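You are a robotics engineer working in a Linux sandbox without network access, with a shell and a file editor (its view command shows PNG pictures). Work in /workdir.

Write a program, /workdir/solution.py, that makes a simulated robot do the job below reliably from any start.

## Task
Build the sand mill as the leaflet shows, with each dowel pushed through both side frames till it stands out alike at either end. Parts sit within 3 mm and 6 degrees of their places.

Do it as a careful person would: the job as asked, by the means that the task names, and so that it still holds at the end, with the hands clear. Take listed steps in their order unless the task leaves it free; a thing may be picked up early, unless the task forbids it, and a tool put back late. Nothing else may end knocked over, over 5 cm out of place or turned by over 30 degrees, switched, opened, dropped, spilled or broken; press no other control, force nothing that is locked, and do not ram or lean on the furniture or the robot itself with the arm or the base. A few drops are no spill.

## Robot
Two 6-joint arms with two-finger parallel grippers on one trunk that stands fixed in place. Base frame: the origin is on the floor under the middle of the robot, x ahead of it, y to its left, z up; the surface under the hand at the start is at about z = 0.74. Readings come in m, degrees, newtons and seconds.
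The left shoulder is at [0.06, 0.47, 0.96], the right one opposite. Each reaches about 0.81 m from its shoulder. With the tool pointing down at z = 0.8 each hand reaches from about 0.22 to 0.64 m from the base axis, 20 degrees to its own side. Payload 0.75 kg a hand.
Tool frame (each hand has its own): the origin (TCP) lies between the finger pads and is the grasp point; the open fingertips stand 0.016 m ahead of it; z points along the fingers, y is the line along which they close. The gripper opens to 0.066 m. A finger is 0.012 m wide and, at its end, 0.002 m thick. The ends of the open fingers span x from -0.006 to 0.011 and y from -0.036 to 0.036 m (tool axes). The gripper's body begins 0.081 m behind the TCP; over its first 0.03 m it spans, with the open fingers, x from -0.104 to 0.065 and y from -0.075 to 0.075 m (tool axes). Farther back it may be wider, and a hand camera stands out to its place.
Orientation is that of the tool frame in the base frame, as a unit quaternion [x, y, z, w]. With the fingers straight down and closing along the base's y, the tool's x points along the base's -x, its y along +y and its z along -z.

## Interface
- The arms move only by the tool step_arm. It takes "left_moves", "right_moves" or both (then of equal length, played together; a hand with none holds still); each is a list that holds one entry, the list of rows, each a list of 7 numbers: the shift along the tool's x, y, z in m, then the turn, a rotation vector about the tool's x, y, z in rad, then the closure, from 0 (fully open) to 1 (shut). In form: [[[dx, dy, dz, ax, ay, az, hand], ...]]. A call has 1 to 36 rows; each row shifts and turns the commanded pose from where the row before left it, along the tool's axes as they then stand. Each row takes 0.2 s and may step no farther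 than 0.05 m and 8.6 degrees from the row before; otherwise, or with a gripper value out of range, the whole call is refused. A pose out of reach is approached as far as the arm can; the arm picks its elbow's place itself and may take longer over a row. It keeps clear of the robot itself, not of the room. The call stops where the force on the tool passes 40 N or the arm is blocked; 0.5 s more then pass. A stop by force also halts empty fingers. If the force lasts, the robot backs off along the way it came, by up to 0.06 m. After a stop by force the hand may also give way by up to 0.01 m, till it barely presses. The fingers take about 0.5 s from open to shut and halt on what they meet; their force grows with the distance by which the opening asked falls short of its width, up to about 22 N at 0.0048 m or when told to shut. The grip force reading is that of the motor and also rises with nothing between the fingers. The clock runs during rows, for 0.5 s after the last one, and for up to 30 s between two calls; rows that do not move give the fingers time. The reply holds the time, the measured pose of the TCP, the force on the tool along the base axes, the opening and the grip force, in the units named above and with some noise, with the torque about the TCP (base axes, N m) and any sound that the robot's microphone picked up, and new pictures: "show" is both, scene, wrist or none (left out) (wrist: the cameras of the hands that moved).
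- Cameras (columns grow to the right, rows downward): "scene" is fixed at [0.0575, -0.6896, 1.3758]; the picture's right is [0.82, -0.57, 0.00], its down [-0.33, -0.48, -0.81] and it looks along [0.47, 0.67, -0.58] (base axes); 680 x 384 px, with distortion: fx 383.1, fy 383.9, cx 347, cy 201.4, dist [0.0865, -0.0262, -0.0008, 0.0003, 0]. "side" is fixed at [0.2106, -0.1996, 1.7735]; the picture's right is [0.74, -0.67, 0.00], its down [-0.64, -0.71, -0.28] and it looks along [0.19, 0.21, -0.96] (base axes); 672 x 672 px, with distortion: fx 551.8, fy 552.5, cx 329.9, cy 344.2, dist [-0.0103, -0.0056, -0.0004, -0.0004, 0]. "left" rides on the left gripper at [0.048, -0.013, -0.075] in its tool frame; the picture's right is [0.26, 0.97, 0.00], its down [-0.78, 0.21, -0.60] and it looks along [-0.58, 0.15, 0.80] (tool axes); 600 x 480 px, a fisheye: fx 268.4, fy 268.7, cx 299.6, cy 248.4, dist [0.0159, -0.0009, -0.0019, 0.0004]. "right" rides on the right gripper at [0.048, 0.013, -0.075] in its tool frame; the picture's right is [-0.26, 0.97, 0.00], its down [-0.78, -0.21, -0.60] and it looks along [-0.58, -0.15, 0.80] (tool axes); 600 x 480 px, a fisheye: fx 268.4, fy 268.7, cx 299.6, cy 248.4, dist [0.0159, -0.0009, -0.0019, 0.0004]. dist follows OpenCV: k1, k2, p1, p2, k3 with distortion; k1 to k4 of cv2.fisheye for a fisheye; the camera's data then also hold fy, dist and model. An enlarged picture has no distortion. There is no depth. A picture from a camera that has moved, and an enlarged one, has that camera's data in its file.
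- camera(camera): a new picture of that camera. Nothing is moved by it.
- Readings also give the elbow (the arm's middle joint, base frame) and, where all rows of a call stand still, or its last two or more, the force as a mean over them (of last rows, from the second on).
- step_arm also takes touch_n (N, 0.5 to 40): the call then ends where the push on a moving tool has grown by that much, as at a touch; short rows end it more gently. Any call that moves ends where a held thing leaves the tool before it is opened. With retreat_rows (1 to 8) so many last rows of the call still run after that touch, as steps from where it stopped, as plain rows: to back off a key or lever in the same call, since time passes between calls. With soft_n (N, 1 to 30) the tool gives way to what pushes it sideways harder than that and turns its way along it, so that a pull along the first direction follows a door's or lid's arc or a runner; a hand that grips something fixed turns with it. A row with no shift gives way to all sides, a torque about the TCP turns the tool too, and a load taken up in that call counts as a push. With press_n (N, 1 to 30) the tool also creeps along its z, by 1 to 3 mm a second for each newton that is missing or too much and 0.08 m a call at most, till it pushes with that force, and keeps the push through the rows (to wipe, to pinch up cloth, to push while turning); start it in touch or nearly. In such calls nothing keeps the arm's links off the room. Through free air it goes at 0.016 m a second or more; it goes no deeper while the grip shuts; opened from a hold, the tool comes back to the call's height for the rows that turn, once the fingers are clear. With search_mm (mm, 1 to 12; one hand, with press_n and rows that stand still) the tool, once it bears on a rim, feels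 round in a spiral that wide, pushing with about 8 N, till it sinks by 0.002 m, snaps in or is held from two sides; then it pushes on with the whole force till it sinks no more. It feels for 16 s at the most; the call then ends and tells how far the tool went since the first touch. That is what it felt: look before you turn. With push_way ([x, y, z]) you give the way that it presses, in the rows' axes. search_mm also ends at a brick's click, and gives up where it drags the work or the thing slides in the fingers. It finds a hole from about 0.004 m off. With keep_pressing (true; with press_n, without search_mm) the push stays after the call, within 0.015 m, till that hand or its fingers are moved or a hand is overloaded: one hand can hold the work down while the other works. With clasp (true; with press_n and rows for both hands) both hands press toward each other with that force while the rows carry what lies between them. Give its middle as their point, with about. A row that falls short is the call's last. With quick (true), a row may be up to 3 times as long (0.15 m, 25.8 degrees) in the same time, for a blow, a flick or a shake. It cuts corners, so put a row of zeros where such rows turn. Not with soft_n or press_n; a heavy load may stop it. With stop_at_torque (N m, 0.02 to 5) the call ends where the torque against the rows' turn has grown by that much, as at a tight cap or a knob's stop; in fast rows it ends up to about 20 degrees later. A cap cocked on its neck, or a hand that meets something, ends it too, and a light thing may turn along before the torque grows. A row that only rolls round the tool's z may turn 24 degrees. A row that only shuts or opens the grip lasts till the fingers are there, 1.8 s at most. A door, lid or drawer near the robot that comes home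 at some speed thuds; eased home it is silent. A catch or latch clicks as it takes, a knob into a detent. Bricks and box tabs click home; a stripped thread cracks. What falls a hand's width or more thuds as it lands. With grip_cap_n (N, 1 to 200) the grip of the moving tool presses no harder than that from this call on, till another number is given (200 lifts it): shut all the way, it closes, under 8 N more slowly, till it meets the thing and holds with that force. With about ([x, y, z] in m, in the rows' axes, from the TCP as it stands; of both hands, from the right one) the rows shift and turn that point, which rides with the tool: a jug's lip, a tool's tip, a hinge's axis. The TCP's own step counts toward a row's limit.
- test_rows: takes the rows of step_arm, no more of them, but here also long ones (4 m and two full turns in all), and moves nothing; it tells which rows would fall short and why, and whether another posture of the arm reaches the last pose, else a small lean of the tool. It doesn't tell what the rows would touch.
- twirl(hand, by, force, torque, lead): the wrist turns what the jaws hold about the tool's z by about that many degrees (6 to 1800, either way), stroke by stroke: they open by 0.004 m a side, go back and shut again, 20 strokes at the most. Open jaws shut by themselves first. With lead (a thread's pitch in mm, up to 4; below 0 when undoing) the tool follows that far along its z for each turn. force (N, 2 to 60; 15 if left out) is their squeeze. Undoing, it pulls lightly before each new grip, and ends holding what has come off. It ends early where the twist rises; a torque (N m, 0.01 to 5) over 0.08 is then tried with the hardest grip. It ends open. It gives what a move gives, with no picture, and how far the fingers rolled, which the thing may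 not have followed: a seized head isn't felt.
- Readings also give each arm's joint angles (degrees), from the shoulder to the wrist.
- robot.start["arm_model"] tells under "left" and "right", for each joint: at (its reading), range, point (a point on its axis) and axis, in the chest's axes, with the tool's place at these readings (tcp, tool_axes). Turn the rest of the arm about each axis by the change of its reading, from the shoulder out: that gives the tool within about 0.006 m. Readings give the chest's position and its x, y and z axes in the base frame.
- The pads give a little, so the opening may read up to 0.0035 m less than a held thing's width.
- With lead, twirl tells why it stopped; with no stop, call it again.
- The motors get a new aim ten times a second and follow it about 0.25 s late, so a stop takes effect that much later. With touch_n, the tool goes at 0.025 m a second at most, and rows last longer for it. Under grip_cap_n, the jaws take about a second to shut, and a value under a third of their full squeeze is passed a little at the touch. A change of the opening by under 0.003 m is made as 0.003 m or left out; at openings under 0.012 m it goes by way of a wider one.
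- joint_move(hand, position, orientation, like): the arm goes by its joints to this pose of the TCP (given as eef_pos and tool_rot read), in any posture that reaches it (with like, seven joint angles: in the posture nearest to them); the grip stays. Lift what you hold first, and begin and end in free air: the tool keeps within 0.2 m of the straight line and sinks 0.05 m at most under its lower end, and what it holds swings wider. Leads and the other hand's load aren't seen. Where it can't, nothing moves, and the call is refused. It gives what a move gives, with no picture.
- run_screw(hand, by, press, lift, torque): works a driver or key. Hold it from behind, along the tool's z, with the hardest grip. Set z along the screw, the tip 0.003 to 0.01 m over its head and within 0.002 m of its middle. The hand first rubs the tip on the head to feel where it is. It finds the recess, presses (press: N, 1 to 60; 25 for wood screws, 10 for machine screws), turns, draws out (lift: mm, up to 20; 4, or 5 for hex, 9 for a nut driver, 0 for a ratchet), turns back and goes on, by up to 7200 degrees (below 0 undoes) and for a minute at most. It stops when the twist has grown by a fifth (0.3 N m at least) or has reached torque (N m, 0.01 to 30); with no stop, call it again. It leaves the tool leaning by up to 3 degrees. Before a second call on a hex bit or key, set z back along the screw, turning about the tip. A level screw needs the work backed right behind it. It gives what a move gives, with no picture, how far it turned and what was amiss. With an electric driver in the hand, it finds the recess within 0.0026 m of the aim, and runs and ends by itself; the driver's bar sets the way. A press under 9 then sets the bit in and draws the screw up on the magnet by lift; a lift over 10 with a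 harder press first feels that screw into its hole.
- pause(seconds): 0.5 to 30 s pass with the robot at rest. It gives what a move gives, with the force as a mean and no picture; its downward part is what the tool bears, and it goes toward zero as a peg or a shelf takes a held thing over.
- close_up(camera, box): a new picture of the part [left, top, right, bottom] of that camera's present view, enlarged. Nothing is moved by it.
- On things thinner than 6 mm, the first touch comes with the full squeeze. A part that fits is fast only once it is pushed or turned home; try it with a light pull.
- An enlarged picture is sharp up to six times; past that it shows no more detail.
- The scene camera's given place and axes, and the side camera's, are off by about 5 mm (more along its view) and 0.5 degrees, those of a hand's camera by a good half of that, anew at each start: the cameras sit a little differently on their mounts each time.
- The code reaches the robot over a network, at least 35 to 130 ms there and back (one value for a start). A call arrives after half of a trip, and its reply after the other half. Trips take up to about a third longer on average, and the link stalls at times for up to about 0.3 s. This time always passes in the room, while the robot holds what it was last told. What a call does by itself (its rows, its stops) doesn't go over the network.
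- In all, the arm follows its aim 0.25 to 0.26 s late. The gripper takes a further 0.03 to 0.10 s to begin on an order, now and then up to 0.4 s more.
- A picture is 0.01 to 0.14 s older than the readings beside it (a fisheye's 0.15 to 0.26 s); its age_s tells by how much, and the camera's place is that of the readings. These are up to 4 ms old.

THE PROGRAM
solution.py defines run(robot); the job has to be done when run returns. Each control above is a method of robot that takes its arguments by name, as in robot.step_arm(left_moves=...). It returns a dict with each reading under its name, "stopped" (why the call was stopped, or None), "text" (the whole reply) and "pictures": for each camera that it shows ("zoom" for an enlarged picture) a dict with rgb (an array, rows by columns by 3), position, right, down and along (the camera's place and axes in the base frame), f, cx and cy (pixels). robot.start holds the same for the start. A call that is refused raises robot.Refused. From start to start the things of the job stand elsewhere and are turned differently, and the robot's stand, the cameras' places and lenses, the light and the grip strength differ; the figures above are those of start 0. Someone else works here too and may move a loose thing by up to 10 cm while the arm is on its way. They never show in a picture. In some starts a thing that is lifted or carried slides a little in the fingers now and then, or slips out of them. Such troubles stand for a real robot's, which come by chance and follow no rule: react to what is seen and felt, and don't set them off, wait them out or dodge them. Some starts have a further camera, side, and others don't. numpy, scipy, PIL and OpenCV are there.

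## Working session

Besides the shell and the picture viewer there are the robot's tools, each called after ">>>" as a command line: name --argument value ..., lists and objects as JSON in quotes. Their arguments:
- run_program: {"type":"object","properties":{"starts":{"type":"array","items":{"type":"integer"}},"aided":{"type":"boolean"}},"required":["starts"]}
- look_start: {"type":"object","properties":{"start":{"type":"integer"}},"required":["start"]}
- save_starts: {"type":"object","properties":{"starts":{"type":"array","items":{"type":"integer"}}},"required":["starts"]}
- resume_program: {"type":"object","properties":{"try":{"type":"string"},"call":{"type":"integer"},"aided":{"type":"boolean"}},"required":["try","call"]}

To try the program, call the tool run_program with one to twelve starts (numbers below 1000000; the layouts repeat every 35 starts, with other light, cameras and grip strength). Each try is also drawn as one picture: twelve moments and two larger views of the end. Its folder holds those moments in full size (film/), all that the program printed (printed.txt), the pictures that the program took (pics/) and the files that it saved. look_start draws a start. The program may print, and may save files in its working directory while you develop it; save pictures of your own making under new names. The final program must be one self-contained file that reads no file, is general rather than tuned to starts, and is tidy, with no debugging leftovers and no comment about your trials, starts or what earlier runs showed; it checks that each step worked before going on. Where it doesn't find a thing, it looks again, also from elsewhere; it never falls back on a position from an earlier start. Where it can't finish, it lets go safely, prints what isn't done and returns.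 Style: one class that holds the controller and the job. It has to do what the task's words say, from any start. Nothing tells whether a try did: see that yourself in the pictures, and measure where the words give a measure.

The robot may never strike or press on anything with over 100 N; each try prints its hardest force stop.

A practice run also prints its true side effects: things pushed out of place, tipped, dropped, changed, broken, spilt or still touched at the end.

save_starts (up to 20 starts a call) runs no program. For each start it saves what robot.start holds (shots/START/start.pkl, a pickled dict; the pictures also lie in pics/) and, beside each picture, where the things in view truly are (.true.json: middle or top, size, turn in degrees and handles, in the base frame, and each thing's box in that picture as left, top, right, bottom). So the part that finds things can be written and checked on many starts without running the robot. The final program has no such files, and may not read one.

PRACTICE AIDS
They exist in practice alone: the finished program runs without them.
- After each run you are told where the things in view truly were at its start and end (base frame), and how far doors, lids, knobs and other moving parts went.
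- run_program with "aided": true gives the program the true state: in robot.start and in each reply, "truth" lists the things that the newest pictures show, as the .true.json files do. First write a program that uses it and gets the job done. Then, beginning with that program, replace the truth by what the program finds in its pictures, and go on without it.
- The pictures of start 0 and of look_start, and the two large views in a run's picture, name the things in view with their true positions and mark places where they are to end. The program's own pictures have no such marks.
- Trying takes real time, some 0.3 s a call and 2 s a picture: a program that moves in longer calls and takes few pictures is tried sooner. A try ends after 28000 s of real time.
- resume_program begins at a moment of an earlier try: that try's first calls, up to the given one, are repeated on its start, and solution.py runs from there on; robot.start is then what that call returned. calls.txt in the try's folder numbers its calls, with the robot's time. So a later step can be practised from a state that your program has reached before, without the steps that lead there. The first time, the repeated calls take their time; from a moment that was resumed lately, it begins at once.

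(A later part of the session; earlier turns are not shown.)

View /workdir/tmp/a.png

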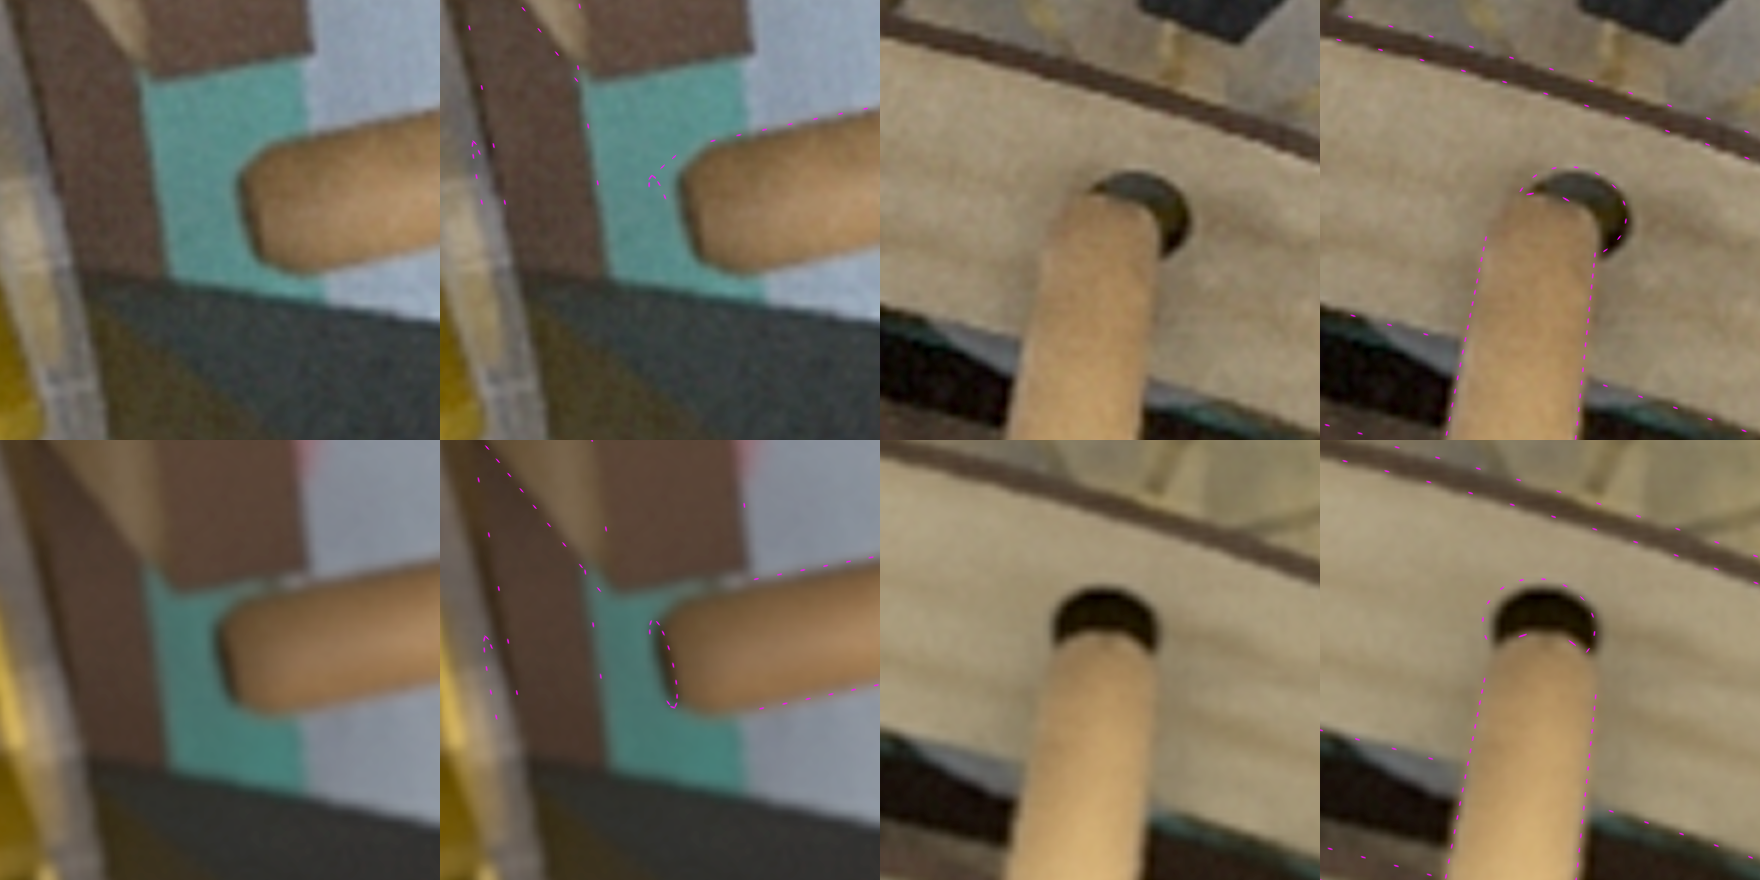

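```bash
cd /workdir && ls && wc -l src/*.py dev/*.py
```

```text
__pycache__
dev
pics
runs
shots
solution.py
src
start0
tmp
tools_layout.py
tools_overview.py
    85 src/a_head.py
   221 src/b_shapes.py
   242 src/c_vision.py
   173 src/d_arm.py
    72 src/d_holds.py
   206 src/e_core.py
   104 src/f_sight.py
   116 src/g_plan.py
   148 src/h_handle.py
   289 src/i_job.py
     6 dev/build.py
    16 dev/fit0.py
   101 dev/harness.py
   101 dev/kin.py
    35 dev/lib.py
    15 dev/mont.py
    14 dev/ortho.py
    15 dev/show.py
    13 dev/truth.py
    31 dev/x_job.py
    18 dev/x_servo.py
    24 dev/x_survey.py
     4 dev/x_t.py
  2049 total
```

```bash
cd /workdir && cat src/a_head.py src/b_shapes.py src/c_vision.py
```

```text
"""Builds the sand mill with two arms and their hand cameras.

Pictures are matched against models of the parts. One Kalman filter keeps the poses of all parts
together with the errors of both arms, so that each picture also calibrates the arm that took it.
"""
import cv2
import numpy as np
from scipy.sparse.csgraph import dijkstra
from scipy.spatial import ConvexHull
from scipy.spatial.transform import Rotation

cv2.setNumThreads(1)
MM = 1e-3
DEG = np.pi / 180
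X, Y, Z = np.eye(3)
TABLE_TOP = 0.74


# ---------------------------------------------------------------- rigid motions
# Poses are 4 x 4 matrices; most of these functions also take stacks of them.

def spin(axis, angle):
    """The turn about axis 0, 1 or 2."""
    turn = np.zeros(np.shape(angle) + (3, 3))
    a, b = (axis + 1) % 3, (axis + 2) % 3
    turn[..., axis, axis] = 1
    turn[..., a, a] = turn[..., b, b] = np.cos(angle)
    turn[..., b, a] = np.sin(angle)
    turn[..., a, b] = -turn[..., b, a]
    return turn


def pose(place=(0, 0, 0), turn=np.eye(3)):
    T = np.zeros(np.broadcast_shapes(np.shape(place)[:-1], turn.shape[:-2]) + (4, 4))
    T[..., :3, :3], T[..., :3, 3], T[..., 3, 3] = turn, place, 1
    return T


def shift(x=0, y=0, z=0):
    """A pure shift, given in millimetres."""
    return pose(np.stack(np.broadcast_arrays(x, y, z), -1) * MM)


def about(axis, degrees):
    return pose(turn=spin(axis, np.asarray(degrees) * DEG))


def inv(T):
    back = np.swapaxes(T[..., :3, :3], -1, -2)
    return pose(-(back @ T[..., :3, 3:])[..., 0], back)


def apply(T, points):
    moved = np.asarray(points) @ np.swapaxes(T[..., :3, :3], -1, -2)
    return moved + (T[..., :3, 3] if np.ndim(points) == 1 else T[..., None, :3, 3])


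def exp(step):
    """The pose of a six-vector of shift and rotation vector."""
    return pose(step[..., :3], Rotation.from_rotvec(step[..., 3:]).as_matrix())


def log(T):
    return np.concatenate([T[..., :3, 3], Rotation.from_matrix(T[..., :3, :3]).as_rotvec()], -1)


def adjoint(T):
    """Maps a small motion given in T's own axes to the axes that T is given in."""
    A = np.zeros((6, 6))
    A[:3, :3] = A[3:, 3:] = T[:3, :3]
    A[:3, 3:] = np.cross(T[:3, 3], T[:3, :3].T).T
    return A


def norm(v):
    return np.sqrt(np.einsum("...i,...i", v, v))


def unit(v):
    return v / np.maximum(norm(v), 1e-12)[..., None]


def spread(mm, degrees):
    """A six-by-six covariance from deviations of place and turn (one value or three each)."""
    return np.diag(np.r_[np.broadcast_to(mm, 3) * MM, np.broadcast_to(degrees, 3) * DEG] ** 2)


# ---------------------------------------------------------------- shapes of the parts
# Drawn in millimetres. A shape has samples of its edges (place, direction, and for each of the
# two faces that meet there its normal, width and material), cones for outlines that depend on
# the view, and convex solids for hiding and for clearance.

TABLE, TEAL, WOOD, BROWN, BLUE, YELLOW, RED, ORANGE, GREEN, WHITE, BEECH = range(11)
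UPRIGHT = about(0, 90)


def edge_rows(points, along, face_a, face_b):
    columns = [points, along]
    for normal, width, material in (face_a, face_b):
        columns += [normal, [width], [material]]
    return np.hstack([np.broadcast_to(c, (len(points), np.shape(c)[-1])) for c in columns])


def straight_edge(a, b, face_a, face_b, gap=3.0):
    a, b = np.array(a, float), np.array(b, float)
    count = max(1, round(np.linalg.norm(b - a) / gap))
    share = (np.arange(count)[:, None] + 1) / (count + 1)
    return edge_rows(a + share * (b - a), unit(b - a), face_a, face_b)


def round_edge(centre, radius, face_a, face_b, count=24):
    """A circle about z; each face's normal is given as (outward, upward)."""
    angle = (np.arange(count) + 0.5) * 2 * np.pi / count
    out = np.c_[np.cos(angle), np.sin(angle), 0 * angle]
    faces = [(unit(out * n[0] + Z * n[1]), w, m) for n, w, m in (face_a, face_b)]
    return edge_rows(centre + radius * out, np.cross(Z, out), *faces)


def cut_edges(path, levels, depth, face, side, width=10, gap=3.0):
    """Edges of a flat part along a path that has the material on its left; levels: (z, facing)."""
    rows = []
    for a, b in zip(path, path[1:]):
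        out = unit(np.array([b[1] - a[1], a[0] - b[0], 0.0]))
        for z, facing in levels:
            rows.append(straight_edge((*a, z), (*b, z), (Z * facing, width, face), (out, depth, side), gap))
    return rows


def outline(x0, x1, y0, y1, radius=0):
    if not radius:
        return [(x0, y0), (x1, y0), (x1, y1), (x0, y1), (x0, y0)]
    corners = [(x1 - radius, y0 + radius), (x1 - radius, y1 - radius),
               (x0 + radius, y1 - radius), (x0 + radius, y0 + radius)]
    path = [(x + radius * np.cos(a), y + radius * np.sin(a))
            for k, (x, y) in enumerate(corners) for a in (90 * k + np.arange(-90, 1, 30)) * DEG]
    return path + path[:1]


def window(x0, x1, y0, y1):
    return outline(x0, x1, y0, y1)[::-1]


def block(x0, x1, y0, y1, z0, z1):
    return np.array([(x, y, z) for x in (x0, x1) for y in (y0, y1) for z in (z0, z1)], float)


def turned(*profile, sides=12):
    return np.array([(r * np.cos(a), r * np.sin(a), z)
                     for r, z in profile for a in np.arange(sides) * 2 * np.pi / sides])


def solid(corners):
    """A convex body in metres, as its corners, its planes and a ball around it."""
    planes = np.unique(ConvexHull(corners).equations.round(7), axis=0)
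    middle = (corners.min(0) + corners.max(0)) / 2
    return {"corners": corners, "planes": planes, "middle": middle,
            "radius": np.linalg.norm(corners - middle, axis=1).max()}


def shape(rows, solids, cones=(), stand=np.eye(4), bulk=None, rounded=False):
    """Bulk is what others have to keep clear of: one box or cylinder around each of these bodies."""
    edges = np.vstack(rows) if rows else np.zeros((0, 16))
    for first in (0, 3, 6, 11):
        edges[:, first:first + 3] = edges[:, first:first + 3] @ stand[:3, :3].T
    edges[:, [0, 1, 2, 9, 14]] *= MM
    middles, sizes, points = [], [], []
    for corners in bulk or solids:
        middle, half = (corners.max(0) + corners.min(0)) / 2, np.ptp(corners, axis=0) / 2
        grid = np.stack(np.meshgrid(*[np.linspace(-1, 1, 2 + int(h / 11)) for h in half]), -1).reshape(-1, 3)
        grid = grid[np.abs(grid).max(1) == 1]
        if rounded:
            grid[:, :2] = unit(grid[:, :2]) * np.abs(grid[:, :2]).max(1, keepdims=True)
        middles.append(middle)
        sizes.append([*half, half[0] * rounded])
        points.append(middle + grid * half)
    return {"edges": edges, "cones": cones, "stand": stand, "solids": [solid(apply(stand, s) * MM) for s in solids],
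            "boxes": stand @ pose(np.array(middles) * MM), "sizes": np.array(sizes) * MM,
            "points": apply(stand, np.vstack(points) * MM)}


def base_shape():
    rim = outline(-102, 102, -56, 56, 10)
    rows = cut_edges(rim, [(0, 1)], 18, TEAL, BROWN, gap=5) + cut_edges(rim, [(-18, -1)], 18, WOOD, BROWN, gap=10)
    rows += cut_edges(window(-54.6, 54.6, -19.6, 19.6), [(0, 1)], 12, TEAL, BROWN, gap=4)
    for x in (-74, 74):
        for y in (-25, 25):
            rows += cut_edges(window(x - 12.2, x + 12.2, y - 3.2, y + 3.2), [(0, 1)], 6, TEAL, BROWN)
    walls = [(-100, 100, 19.6, 55), (-100, 100, -55, -19.6), (54.6, 101, -50, 50), (-101, -54.6, -50, 50)]
    return shape(rows, [block(*w, -18, 0) for w in walls] + [block(-55, 55, -20, 20, -18, -12)])


def tray_shape():
    rim = outline(-54, 54, -19, 19)
    rows = cut_edges(rim, [(26.5, 1)], 26, WHITE, WHITE, width=2.5) + cut_edges(rim, [(1, -1)], 26, WHITE, WHITE, gap=6)
    rows += cut_edges(window(-51.4, 51.4, -16.4, 16.4), [(26.5, 1)], 24, WHITE, WHITE, width=2.5, gap=5)
    rows += [straight_edge((x, y, 0), (x, y, 27), (X * np.sign(x), 30, WHITE), (Y * np.sign(y), 30, WHITE))
             for x, y in rim[:4]]
    walls = [(-54, 54, 16.5, 19), (-54, 54, -19, -16.5), (51.5, 54, -19, 19), (-54, -51.5, -19, 19)]
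    return shape(rows, [block(*w, 0, 27) for w in walls] + [block(-54, 54, -19, 19, 0, 2.5)])


def frame_shape():
    paths = [[(-86, 161), (-86, 140), (-90, 140), (-90, 0), (-86, 0), (-86, -6)],
             [(-62, -6), (-62, 0), (62, 0), (62, -6)],
             [(86, -6), (86, 0), (90, 0), (90, 140), (86, 140), (86, 161)],
             [(62, 161), (62, 140), (58, 140), (58, 67), (0, 67), (0, 107), (-58, 107),
              (-58, 140), (-62, 140), (-62, 161)],
             window(-58, 58, 16, 36), window(-58, -13, 49, 77)]
    rows = [r for path in paths for r in cut_edges(path, [(3, 1), (-3, -1)], 6, WOOD, BROWN, gap=4)]
    solids = [block(-58, 58, 0, 16, -3, 3), block(-58, 58, 36, 49, -3, 3), block(-13, 58, 49, 67, -3, 3),
              block(-13, 0, 67, 77, -3, 3), block(-58, 0, 77, 107, -3, 3)]
    for x, height in HOLES.values():
        rows += [round_edge((x, height, 3 * s), 5.3, ((0, s), 6, WOOD), ((-1, 0), 6, BROWN), 16) for s in (1, -1)]
    for x in (-74, 74):
        solids += [block(x - 16, x + 16, 0, 140, -3, 3),
                   np.vstack([block(x - 12, x + 12, -6, 161, -3, 3), block(x - 9, x + 9, -11, 167, -1, 1)])]
        for end, up in ((167, 1), (-11, -1)):
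            rows += [straight_edge((x - 9, end, s), (x + 9, end, s), (unit(Z * 3 * s + Y * up), 6, WOOD),
                                   (Y * up, 2, WOOD)) for s in (1, -1)]
    return shape(rows, solids, stand=UPRIGHT)


def deck_shape():
    pad = outline(54, 94, -36, 36, 6)
    half = [(54, -27)] + pad[12:16] + pad[:12] + [(54, 27), (-54, 27)]
    rows = []
    for s in (1, -1):
        path = [(s * x, s * y) for x, y in half]
        rows += cut_edges(path, [(6, 1)], 6, BLUE, BROWN, gap=4) + cut_edges(path, [(0, -1)], 6, WOOD, BROWN, gap=8)
        for y in (-25, 25):
            rows += cut_edges(window(74 * s - 12.3, 74 * s + 12.3, y - 3.3, y + 3.3), [(6, 1)], 6, BLUE, BROWN, 7)
    rows.append(round_edge((-14, 0, 6), 17.3, ((0, 1), 9, BLUE), ((-1, 0), 6, BROWN), 32))
    pieces = [(-55, 55, 17, 27), (-55, 55, -27, -17), (-55, -29, -17, 17), (1, 55, -17, 17), (55, 93, -35, 35), (-93, -55, -35, 35)]
    return shape(rows, [block(*piece, 0, 6) for piece in pieces])


def turned_shape(profile, rims, material, solids, stand=np.eye(4), rows=(), bulk=None):
    """A part turned about z. The profile (radius, height) runs up its outside and down its inside."""
    faces = [((z1 - z0, r0 - r1), np.hypot(r1 - r0, z1 - z0), material)
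             for (r0, z0), (r1, z1) in zip(profile, profile[1:])]
    rows = list(rows) + [round_edge((0, 0, profile[k][1]), profile[k][0], faces[k - 1], faces[k],
                                    max(16, int(1.6 * profile[k][0]))) for k in rims]
    cones = [(*a, *b, material) for a, b in zip(profile, profile[1:]) if b[1] > a[1] + 2]
    return shape(rows, solids, cones, stand, bulk, rounded=True)


def dowel_shape():
    profile = [(0, -48), (3.5, -48), (5, -45), (5, 45), (3.5, 48), (0, 48)]
    return turned_shape(profile, (1, 4), BEECH, [turned(*profile[1:5], sides=8)], UPRIGHT)


def hopper_shape():
    profile = [(0, 0), (15, 0), (17, 3), (17, 12), (20, 12), (27, 28), (27, 44), (24, 44), (24, 28)]
    return turned_shape(profile, (1, 6, 7), ORANGE, [turned(*profile[1:4]), turned(*profile[4:7], sides=16)])


def sieve_shape():
    profile = [(0, 0), (21.5, 0), (23.5, 3), (23.5, 7), (27, 7), (27, 21), (24, 21), (24, 9)]
    return turned_shape(profile, (1, 4, 5, 6), GREEN, [turned(*profile[1:4]), turned(*profile[4:6], sides=16)])


def wheel_shape(colour):
    """Eight paddles on a hub. The clear discs beside them hardly show in a picture."""
    rows, hub = [], turned((10, -20), (10, 20), sides=8)
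    solids = [hub]
    for k in range(8):
        out, across = spin(2, 45 * k * DEG)[:, :2].T
        for s in (1, -1):
            flank, tip = (across * s, 15, colour), (out, 2, colour)
            inner, outer = 13 * out + 1.1 * s * across, 27.7 * out + 1.1 * s * across
            rows.append(straight_edge(outer - 17 * Z, outer + 17 * Z, flank, tip, 4))
            rows += [straight_edge(inner + 17 * e * Z, outer + 17 * e * Z, flank, (e * Z, 2, colour), 4) for e in (1, -1)]
        solids.append(block(0, 27.7, -1.1, 1.1, -17, 17) @ spin(2, 45 * k * DEG).T)
    profile = [(5.5, -18), (7, -20), (10, -20), (10, 20), (7, 20), (5.5, 18)]
    wheel = turned_shape(profile, (2, 3), colour, solids, UPRIGHT, rows, [hub, turned((28, -19), (28, 19))])
    return dict(wheel, cones=())


def board_shape(length, width, thick, radius, height):
    rim = outline(-length / 2, length / 2, -width / 2, width / 2, radius)
    rows = cut_edges(rim, [(thick, 1), (0, -1)], thick, WOOD, BROWN, gap=6)
    return shape(rows, [block(1 - length / 2, length / 2 - 1, 1 - width / 2, width / 2 - 1, 0, thick)],
                 bulk=[block(-length / 2, length / 2, -width / 2, width / 2, 0, height)])


def rest_shape():
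    """The dowels' rest: a board between two notched rails."""
    rails = [(-90, 90, 25, 31), (-90, 90, -31, -25)]
    tops = [outline(max(x - 16, -88), min(x + 16, 88), y - 3, y + 3) for x in range(-88, 89, 44) for y in (-28, 28)]
    rows = [row for top in tops for row in cut_edges(top, [(16, 1)], 12, BROWN, WOOD, 6, 5)[::2]]
    rows += [straight_edge((x, -25, 4), (x, 25, 4), (Z, 20, WOOD), (X * np.sign(x), 4, BROWN), 6) for x in (-88, 88)]
    return shape(rows, [block(-88, 88, -25, 25, 0, 4)] + [block(*rail, 0, 9) for rail in rails],
                 bulk=[block(-88, 88, -25, 25, 0, 4)] + [block(*rail, 0, 16) for rail in rails])


def leaflet_shape():
    rows = cut_edges(outline(0, 350, -206.5, 206.5), [(0, 1)], 1, WHITE, WHITE, width=20, gap=12)
    return shape(rows, [block(0, 350, -206, 206, -12, 0)], stand=about(1, -43))


HOLES = {"low axle": (25, 55), "high axle": (-25, 95), "low pin": (74, 152), "high pin": (-74, 152)}
SHAPES = {"base": base_shape(), "tray": tray_shape(), "frame": frame_shape(), "deck": deck_shape(),
          "dowel": dowel_shape(), "hopper": hopper_shape(), "sieve": sieve_shape(),
          "yellow": wheel_shape(YELLOW), "red": wheel_shape(RED), "rack": board_shape(196, 96, 18, 8, 18),
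          "cradle": board_shape(160, 60, 4, 5, 10), "rest": rest_shape(), "leaflet": leaflet_shape(),
          "prop": shape([], [block(-60, 60, -25, 25, 0, 11)])}


# ---------------------------------------------------------------- pictures

# Each material's colour beside the table's, as log(red / green), log(blue / green) and log(brightness);
# then the direction in which its saturation varies, and the deviations along it, across it and in brightness.
COLOURS = np.float32([
    [0.00, 0.00, -0.05, 0, 0.03, 0.03, 0.25],
    [-0.62, -0.13, -0.27, 0, 0.16, 0.04, 0.22],
    [0.25, -0.38, -0.15, -58, 0.10, 0.04, 0.33],
    [0.29, -0.30, -0.95, -52, 0.16, 0.07, 0.38],
    [-0.18, 0.43, -0.53, -50, 0.12, 0.06, 0.22],
    [0.29, -1.25, -0.35, -86, 0.55, 0.05, 0.32],
    [1.08, -0.07, -0.80, 0, 0.42, 0.06, 0.36],
    [0.66, -0.72, -0.50, -68, 0.45, 0.09, 0.45],
    [-0.62, -0.62, -0.80, 45, 0.36, 0.10, 0.50],
    [0.12, -0.14, -0.05, -50, 0.05, 0.03, 0.30],
    [0.34, -0.49, -0.28, -60, 0.09, 0.04, 0.38]])
WHITENING = np.float32(spin(2, -COLOURS[:, 3] * DEG) / COLOURS[:, 4:, None])


def tones(rgb):
    """The three colour measures of each pixel."""
    level = np.log(cv2.GaussianBlur(rgb.astype(np.float32), (0, 0), 0.6) + 10)
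    return cv2.transform(level, np.float32([[1, -1, 0], [0, -1, 1], [0.3, 0.5, 0.2]]))


def likeness(tone, material):
    """From 0 to 1: how well these colours suit the material (one for all, or one each)."""
    off = tone - COLOURS[material, :3]
    off = np.einsum("ijk,ik->ij", WHITENING[material], off) if np.ndim(material) else off @ WHITENING[material].T
    return 1 / (1 + np.einsum("...i,...i", off, off) / 8) ** 2


def project(picture, points):
    """Pixels of points that are given in the camera's axes."""
    x, y, z = np.moveaxis(points, -1, 0)
    k = picture.get("dist")
    if picture.get("model") == "fisheye":
        side = np.maximum(np.hypot(x, y), 1e-9)
        angle = np.arctan2(side, z)
        scale = angle * np.polyval([*k[::-1], 1], angle ** 2) / side
        x, y = x * scale, y * scale
    else:
        x, y = x / np.maximum(z, 1e-3), y / np.maximum(z, 1e-3)
        if k is not None:
            r2 = np.minimum(x * x + y * y, 2)
            scale = np.polyval([k[4], k[1], k[0], 1], r2)
            x, y = (x * scale + 2 * k[2] * x * y + k[3] * (r2 + 2 * x * x),
                    y * scale + 2 * k[3] * x * y + k[2] * (r2 + 2 * y * y))
    return np.stack([x * picture["f"] + picture["cx"], y * picture.get("fy", picture["f"]) + picture["cy"]], -1)


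def rays(picture, pixels):
    """Unit directions, in the camera's axes, through these pixels."""
    flat = (np.asarray(pixels, float) - [picture["cx"], picture["cy"]]) / [picture["f"], picture.get("fy", picture["f"])]
    k = picture.get("dist")
    if picture.get("model") == "fisheye":
        angle = seen = np.linalg.norm(flat, axis=-1, keepdims=True)
        for _ in range(3):
            angle = seen / np.polyval([*k[::-1], 1], angle ** 2)
        return np.concatenate([unit(flat) * np.sin(angle), np.cos(angle)], -1)
    true = flat
    for _ in range(0 if k is None else 4):
        true = flat / np.polyval([k[4], k[1], k[0], 1], (true ** 2).sum(-1, keepdims=True))
    return unit(np.concatenate([true, np.ones_like(true[..., :1])], -1))


def in_view(picture, points, border=4):
    pixels = project(picture, points)
    size = np.array(picture["rgb"].shape[1::-1])
    ahead = points[..., 2] > 0.49 * norm(points)
    return ahead & (pixels >= border).all(-1) & (pixels < size - border).all(-1)


def hidden(points, bodies):
    """Which points (camera's axes) lie behind one of the bodies: (solids, pose, margin)."""
    behind = np.zeros(len(points), bool)
    ways = unit(points)
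    for solids, T, margin in bodies:
        eye = -T[:3, 3] @ T[:3, :3]
        for body in solids:
            middle = apply(T, body["middle"])
            along = ways @ middle
            near = np.flatnonzero((middle @ middle - along ** 2 < (body["radius"] + max(margin, 0)) ** 2) & ~behind)
            if not len(near):
                continue
            normals = body["planes"][:, :3]
            rate = points[near] @ T[:3, :3] @ normals.T
            cross = (margin - body["planes"][:, 3] - normals @ eye) / np.where(rate == 0, 1e-12, rate)
            enter = np.where(rate < 0, cross, 0).max(1)
            leave = np.where(rate >= 0, cross, 1).min(1)
            behind[near] = enter < np.minimum(leave, 1)
    return behind


def cone_edges(form, eye):
    """Edge samples along the outlines that a turned part shows to an eye (in the part's axes)."""
    stand = form["stand"][:3, :3]
    eye = eye @ stand / MM
    rows = [form["edges"]]
    for r0, z0, r1, z1, material in form["cones"]:
        slope = (r1 - r0) / (z1 - z0)
        cosine = (r0 + slope * (eye[2] - z0)) / max(np.hypot(eye[0], eye[1]), 1e-6)
        for s in (1, -1) if abs(cosine) < 0.98 else ():
            out, across = spin(2, np.arctan2(eye[1], eye[0]) + s * np.arccos(cosine))[:, :2].T
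            normal = unit(out - slope * Z)
            front, back = (stand @ (normal - 0.2 * s * across), 6 * r0 * MM, material), (
                stand @ (normal + 0.2 * s * across), 0, material)
            line = straight_edge(stand @ (r0 * out + z0 * Z), stand @ (r1 * out + z1 * Z), front, back, 2)
            line[:, :3] *= MM
            rows.append(line)
    return np.vstack(rows)


def marks(picture, form, T, bodies, most=500):
    """The edge samples that a part at pose T (camera's axes) shows in a picture."""
    eye = -T[:3, 3] @ T[:3, :3]
    edges = cone_edges(form, eye)
    sight = eye - edges[:, :3]
    faces = edges[:, 6:].reshape(-1, 2, 5)
    across = unit(np.cross(edges[:, 3:6], sight))
    facing = np.einsum("ijk,ik->ij", faces[..., :3], sight) > 0
    inward = unit(np.einsum("ijk,ijk->ij", faces[..., :3], faces[:, ::-1, :3])[..., None] * faces[..., :3]
                  - faces[:, ::-1, :3])
    reach = np.einsum("ijk,ik->ij", inward, across) * faces[..., 3]
    width = np.abs(reach) * facing * picture["f"] / np.linalg.norm(sight, axis=1)[:, None]
    points = apply(T, edges[:, :3])
    keep = np.flatnonzero((width.max(1) > 2) & in_view(picture, points))
    keep = keep[~hidden(points[keep], [(form["solids"], T, -0.3 * MM), *bodies])]
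    if len(keep) < 16:
        return None
    keep = keep[np.linspace(0, len(keep) - 1, min(most, len(keep))).astype(int)]
    edges, faces, points, width = edges[keep], faces[keep], points[keep], width[keep]
    index, first = np.arange(len(keep)), width.argmax(1)
    pixel = project(picture, points)
    rate = np.stack([project(picture, points + 1e-5 * axis) - pixel for axis in T[:3, :3].T], -1) / 1e-5
    along = unit(np.einsum("ijk,ik->ij", rate, edges[:, 3:6]))
    normal = np.c_[along[:, 1], -along[:, 0]]
    push = np.einsum("ij,ijk->ik", normal, rate)
    away = -np.sign(np.einsum("ij,ij->i", push, inward[keep, first]))[:, None]
    push, other = push * away, width[index, 1 - first]
    return {"point": edges[:, :3], "pixel": pixel, "normal": normal * away,
            "rate": np.c_[push, np.cross(edges[:, :3], push)],
            "inner": faces[index, first, 4].astype(int),
            "outer": np.where(other > 3, faces[index, 1 - first, 4], -1).astype(int),
            "weight": np.where((other > 0.5) & (other < 2.5), 0.4, 1.0)}


def edge_scores(picture, seen, reach):
    """Across each edge sample, pixel by pixel: how much it looks like that edge, and the exact offset."""
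    normal = seen["normal"]
    steps = np.arange(-reach - 3, reach + 4)[None, :, None]
    line = seen["pixel"][:, None] + steps * normal[:, None]
    tone = sum(cv2.remap(picture["tone"], (line + k * (normal[:, ::-1] * [1, -1])[:, None]).astype(np.float32),
                         None, cv2.INTER_LINEAR, borderMode=cv2.BORDER_REPLICATE) for k in (-1.5, 0, 1.5)) / 3
    level = np.exp(tone @ np.float32([[0.7, -0.3, -0.3], [-0.2, -0.2, 0.8], [1, 1, 1]]))
    change = np.linalg.norm(level[:, 2:] - level[:, :-2], axis=2)
    before, here, after = change[:, 1:-3], change[:, 2:-2], change[:, 3:-1]
    peak = (here >= before) & (here > after)
    offset = np.arange(-reach, reach + 1) + peak * (after - before) / np.maximum(2 * (2 * here - before - after), 1e-6)
    row, at = np.nonzero(peak & (here > 0.02))
    inner = likeness((tone[row, at + 1] + tone[row, at]) / 2, seen["inner"][row])
    outside = (tone[row, at + 5] + tone[row, at + 6]) / 2
    outer = np.where(seen["outer"][row] >= 0, likeness(outside, seen["outer"][row]), 0.6)
    contrast = (here[row, at] / np.linalg.norm(level[row, at + 3], axis=1)) ** 2
    score = np.zeros(here.shape, np.float32)
    score[row, at] = contrast / (contrast + 0.06 ** 2) * np.minimum(2 * inner, 1) * np.minimum(0.15 + 1.7 * outer, 1)
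    return score, offset


def soften(score, width):
    """Lets each peak reach sideways, falling off over about that many pixels."""
    soft = score.copy()
    for k in range(1, min(int(2 * width) + 1, score.shape[1])):
        fall = np.float32(np.exp(-0.5 * (k / width) ** 2))
        np.maximum(soft[:, k:], score[:, :-k] * fall, out=soft[:, k:])
        np.maximum(soft[:, :-k], score[:, k:] * fall, out=soft[:, :-k])
    return soft


def best_step(seen, score, root, dice):
    """The small motion, drawn from the spread root @ root.T, that lays most samples on edges."""
    reach = score.shape[1] // 2
    rate = (seen["rate"] @ root).astype(np.float32)
    rows = np.arange(len(rate)) * score.shape[1]
    mean, scatter = np.zeros(6), 1.3 * np.eye(6)
    for count in (900, 400, 300, 300):
        tries = mean + dice.standard_normal((count, 6)) @ scatter.T
        tries[0] = mean
        width = np.clip(0.2 * np.linalg.norm(rate @ scatter, axis=1).mean(), 1.0, 6.0)
        at = np.clip(np.rint(tries.astype(np.float32) @ rate.T) + reach, 0, 2 * reach).astype(np.int32)
        merit = soften(score, width).ravel()[at + rows].mean(1) - 0.002 * (tries ** 2).sum(1)
        elite = tries[np.argsort(-merit)[:16]]
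        mean = elite[0]
        scatter = np.linalg.cholesky(0.5 * np.cov(elite.T) + 0.04 * scatter @ scatter.T)
    return root @ mean


def fit(picture, form, T, doubt, bodies=(), seed=0, rounds=3):
    """Lays a part onto a picture, from a guess T (camera's axes) with covariance doubt (part's axes).

    Gives the pose, its squared distance from the guess in deviations, the share of edge samples that were
    found, and what the edges alone say about a small motion from that pose (information matrix and vector)."""
    dice = np.random.default_rng(seed)
    guess, prior = T, np.linalg.inv(doubt)
    root = np.linalg.cholesky(doubt)
    for turn in range(rounds):
        seen = marks(picture, form, T, bodies, 250 if turn < rounds - 1 else 600)
        if seen is None:
            return None
        sway = np.linalg.norm(seen["rate"] @ root, axis=1)
        reach = int(np.clip(3 * np.percentile(sway, 80) + 3, 5, 110))
        score, offset = edge_scores(picture, seen, reach)
        step = best_step(seen, score, root, dice) if reach > 6 else np.zeros(6)
        rate, index, drift = seen["rate"], np.arange(len(score)), log(inv(guess) @ T)
        for width in (2.5, 1.8, 1.3, 1.0, 0.8, 0.7):
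            miss = offset - (rate @ step)[:, None]
            pull = score * np.exp(-0.5 * np.minimum((miss / width) ** 2, 50))
            at = pull.argmax(1)
            weight = pull[index, at] * seen["weight"]
            weight = weight / (0.5 ** 2 * max(1, weight.sum() / 40))
            matrix, vector = (rate.T * weight) @ rate, (rate.T * weight) @ offset[index, at]
            step = np.linalg.solve(matrix + prior, vector - prior @ drift)
        T = T @ exp(step)
        root = np.linalg.cholesky(np.linalg.inv(prior + matrix * 0.003 * 20 ** turn))
    found = score[index, at] * (np.abs(offset[index, at] - rate @ step) < 1.2)
    drift = log(inv(guess) @ T)
    return {"pose": T, "surprise": drift @ prior @ drift, "share": np.average(found, weights=seen["weight"]),
            "count": len(found), "matrix": matrix, "vector": vector - matrix @ step}


def table_tone(picture, tone, camera):
    """The commonest colour among the pixels that look onto the table, the dark gripper aside."""
    grid = np.stack(np.meshgrid(np.linspace(0.27, 0.65, 60), np.linspace(-0.5, 0.5, 120), TABLE_TOP), -1).reshape(-1, 3)
    points = apply(inv(camera), grid)
    column, row = project(picture, points[in_view(picture, points)]).T.astype(int)
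    samples = tone[row, column]
    samples = samples[samples[:, 2] > np.percentile(samples[:, 2], 90) - 0.6]
    some = samples[::max(1, len(samples) // 200)]
    close = norm((samples - some[:, None]) / [0.04, 0.04, 0.15]) < 1
    return samples[close[close.sum(1).argmax()]].mean(0)
```

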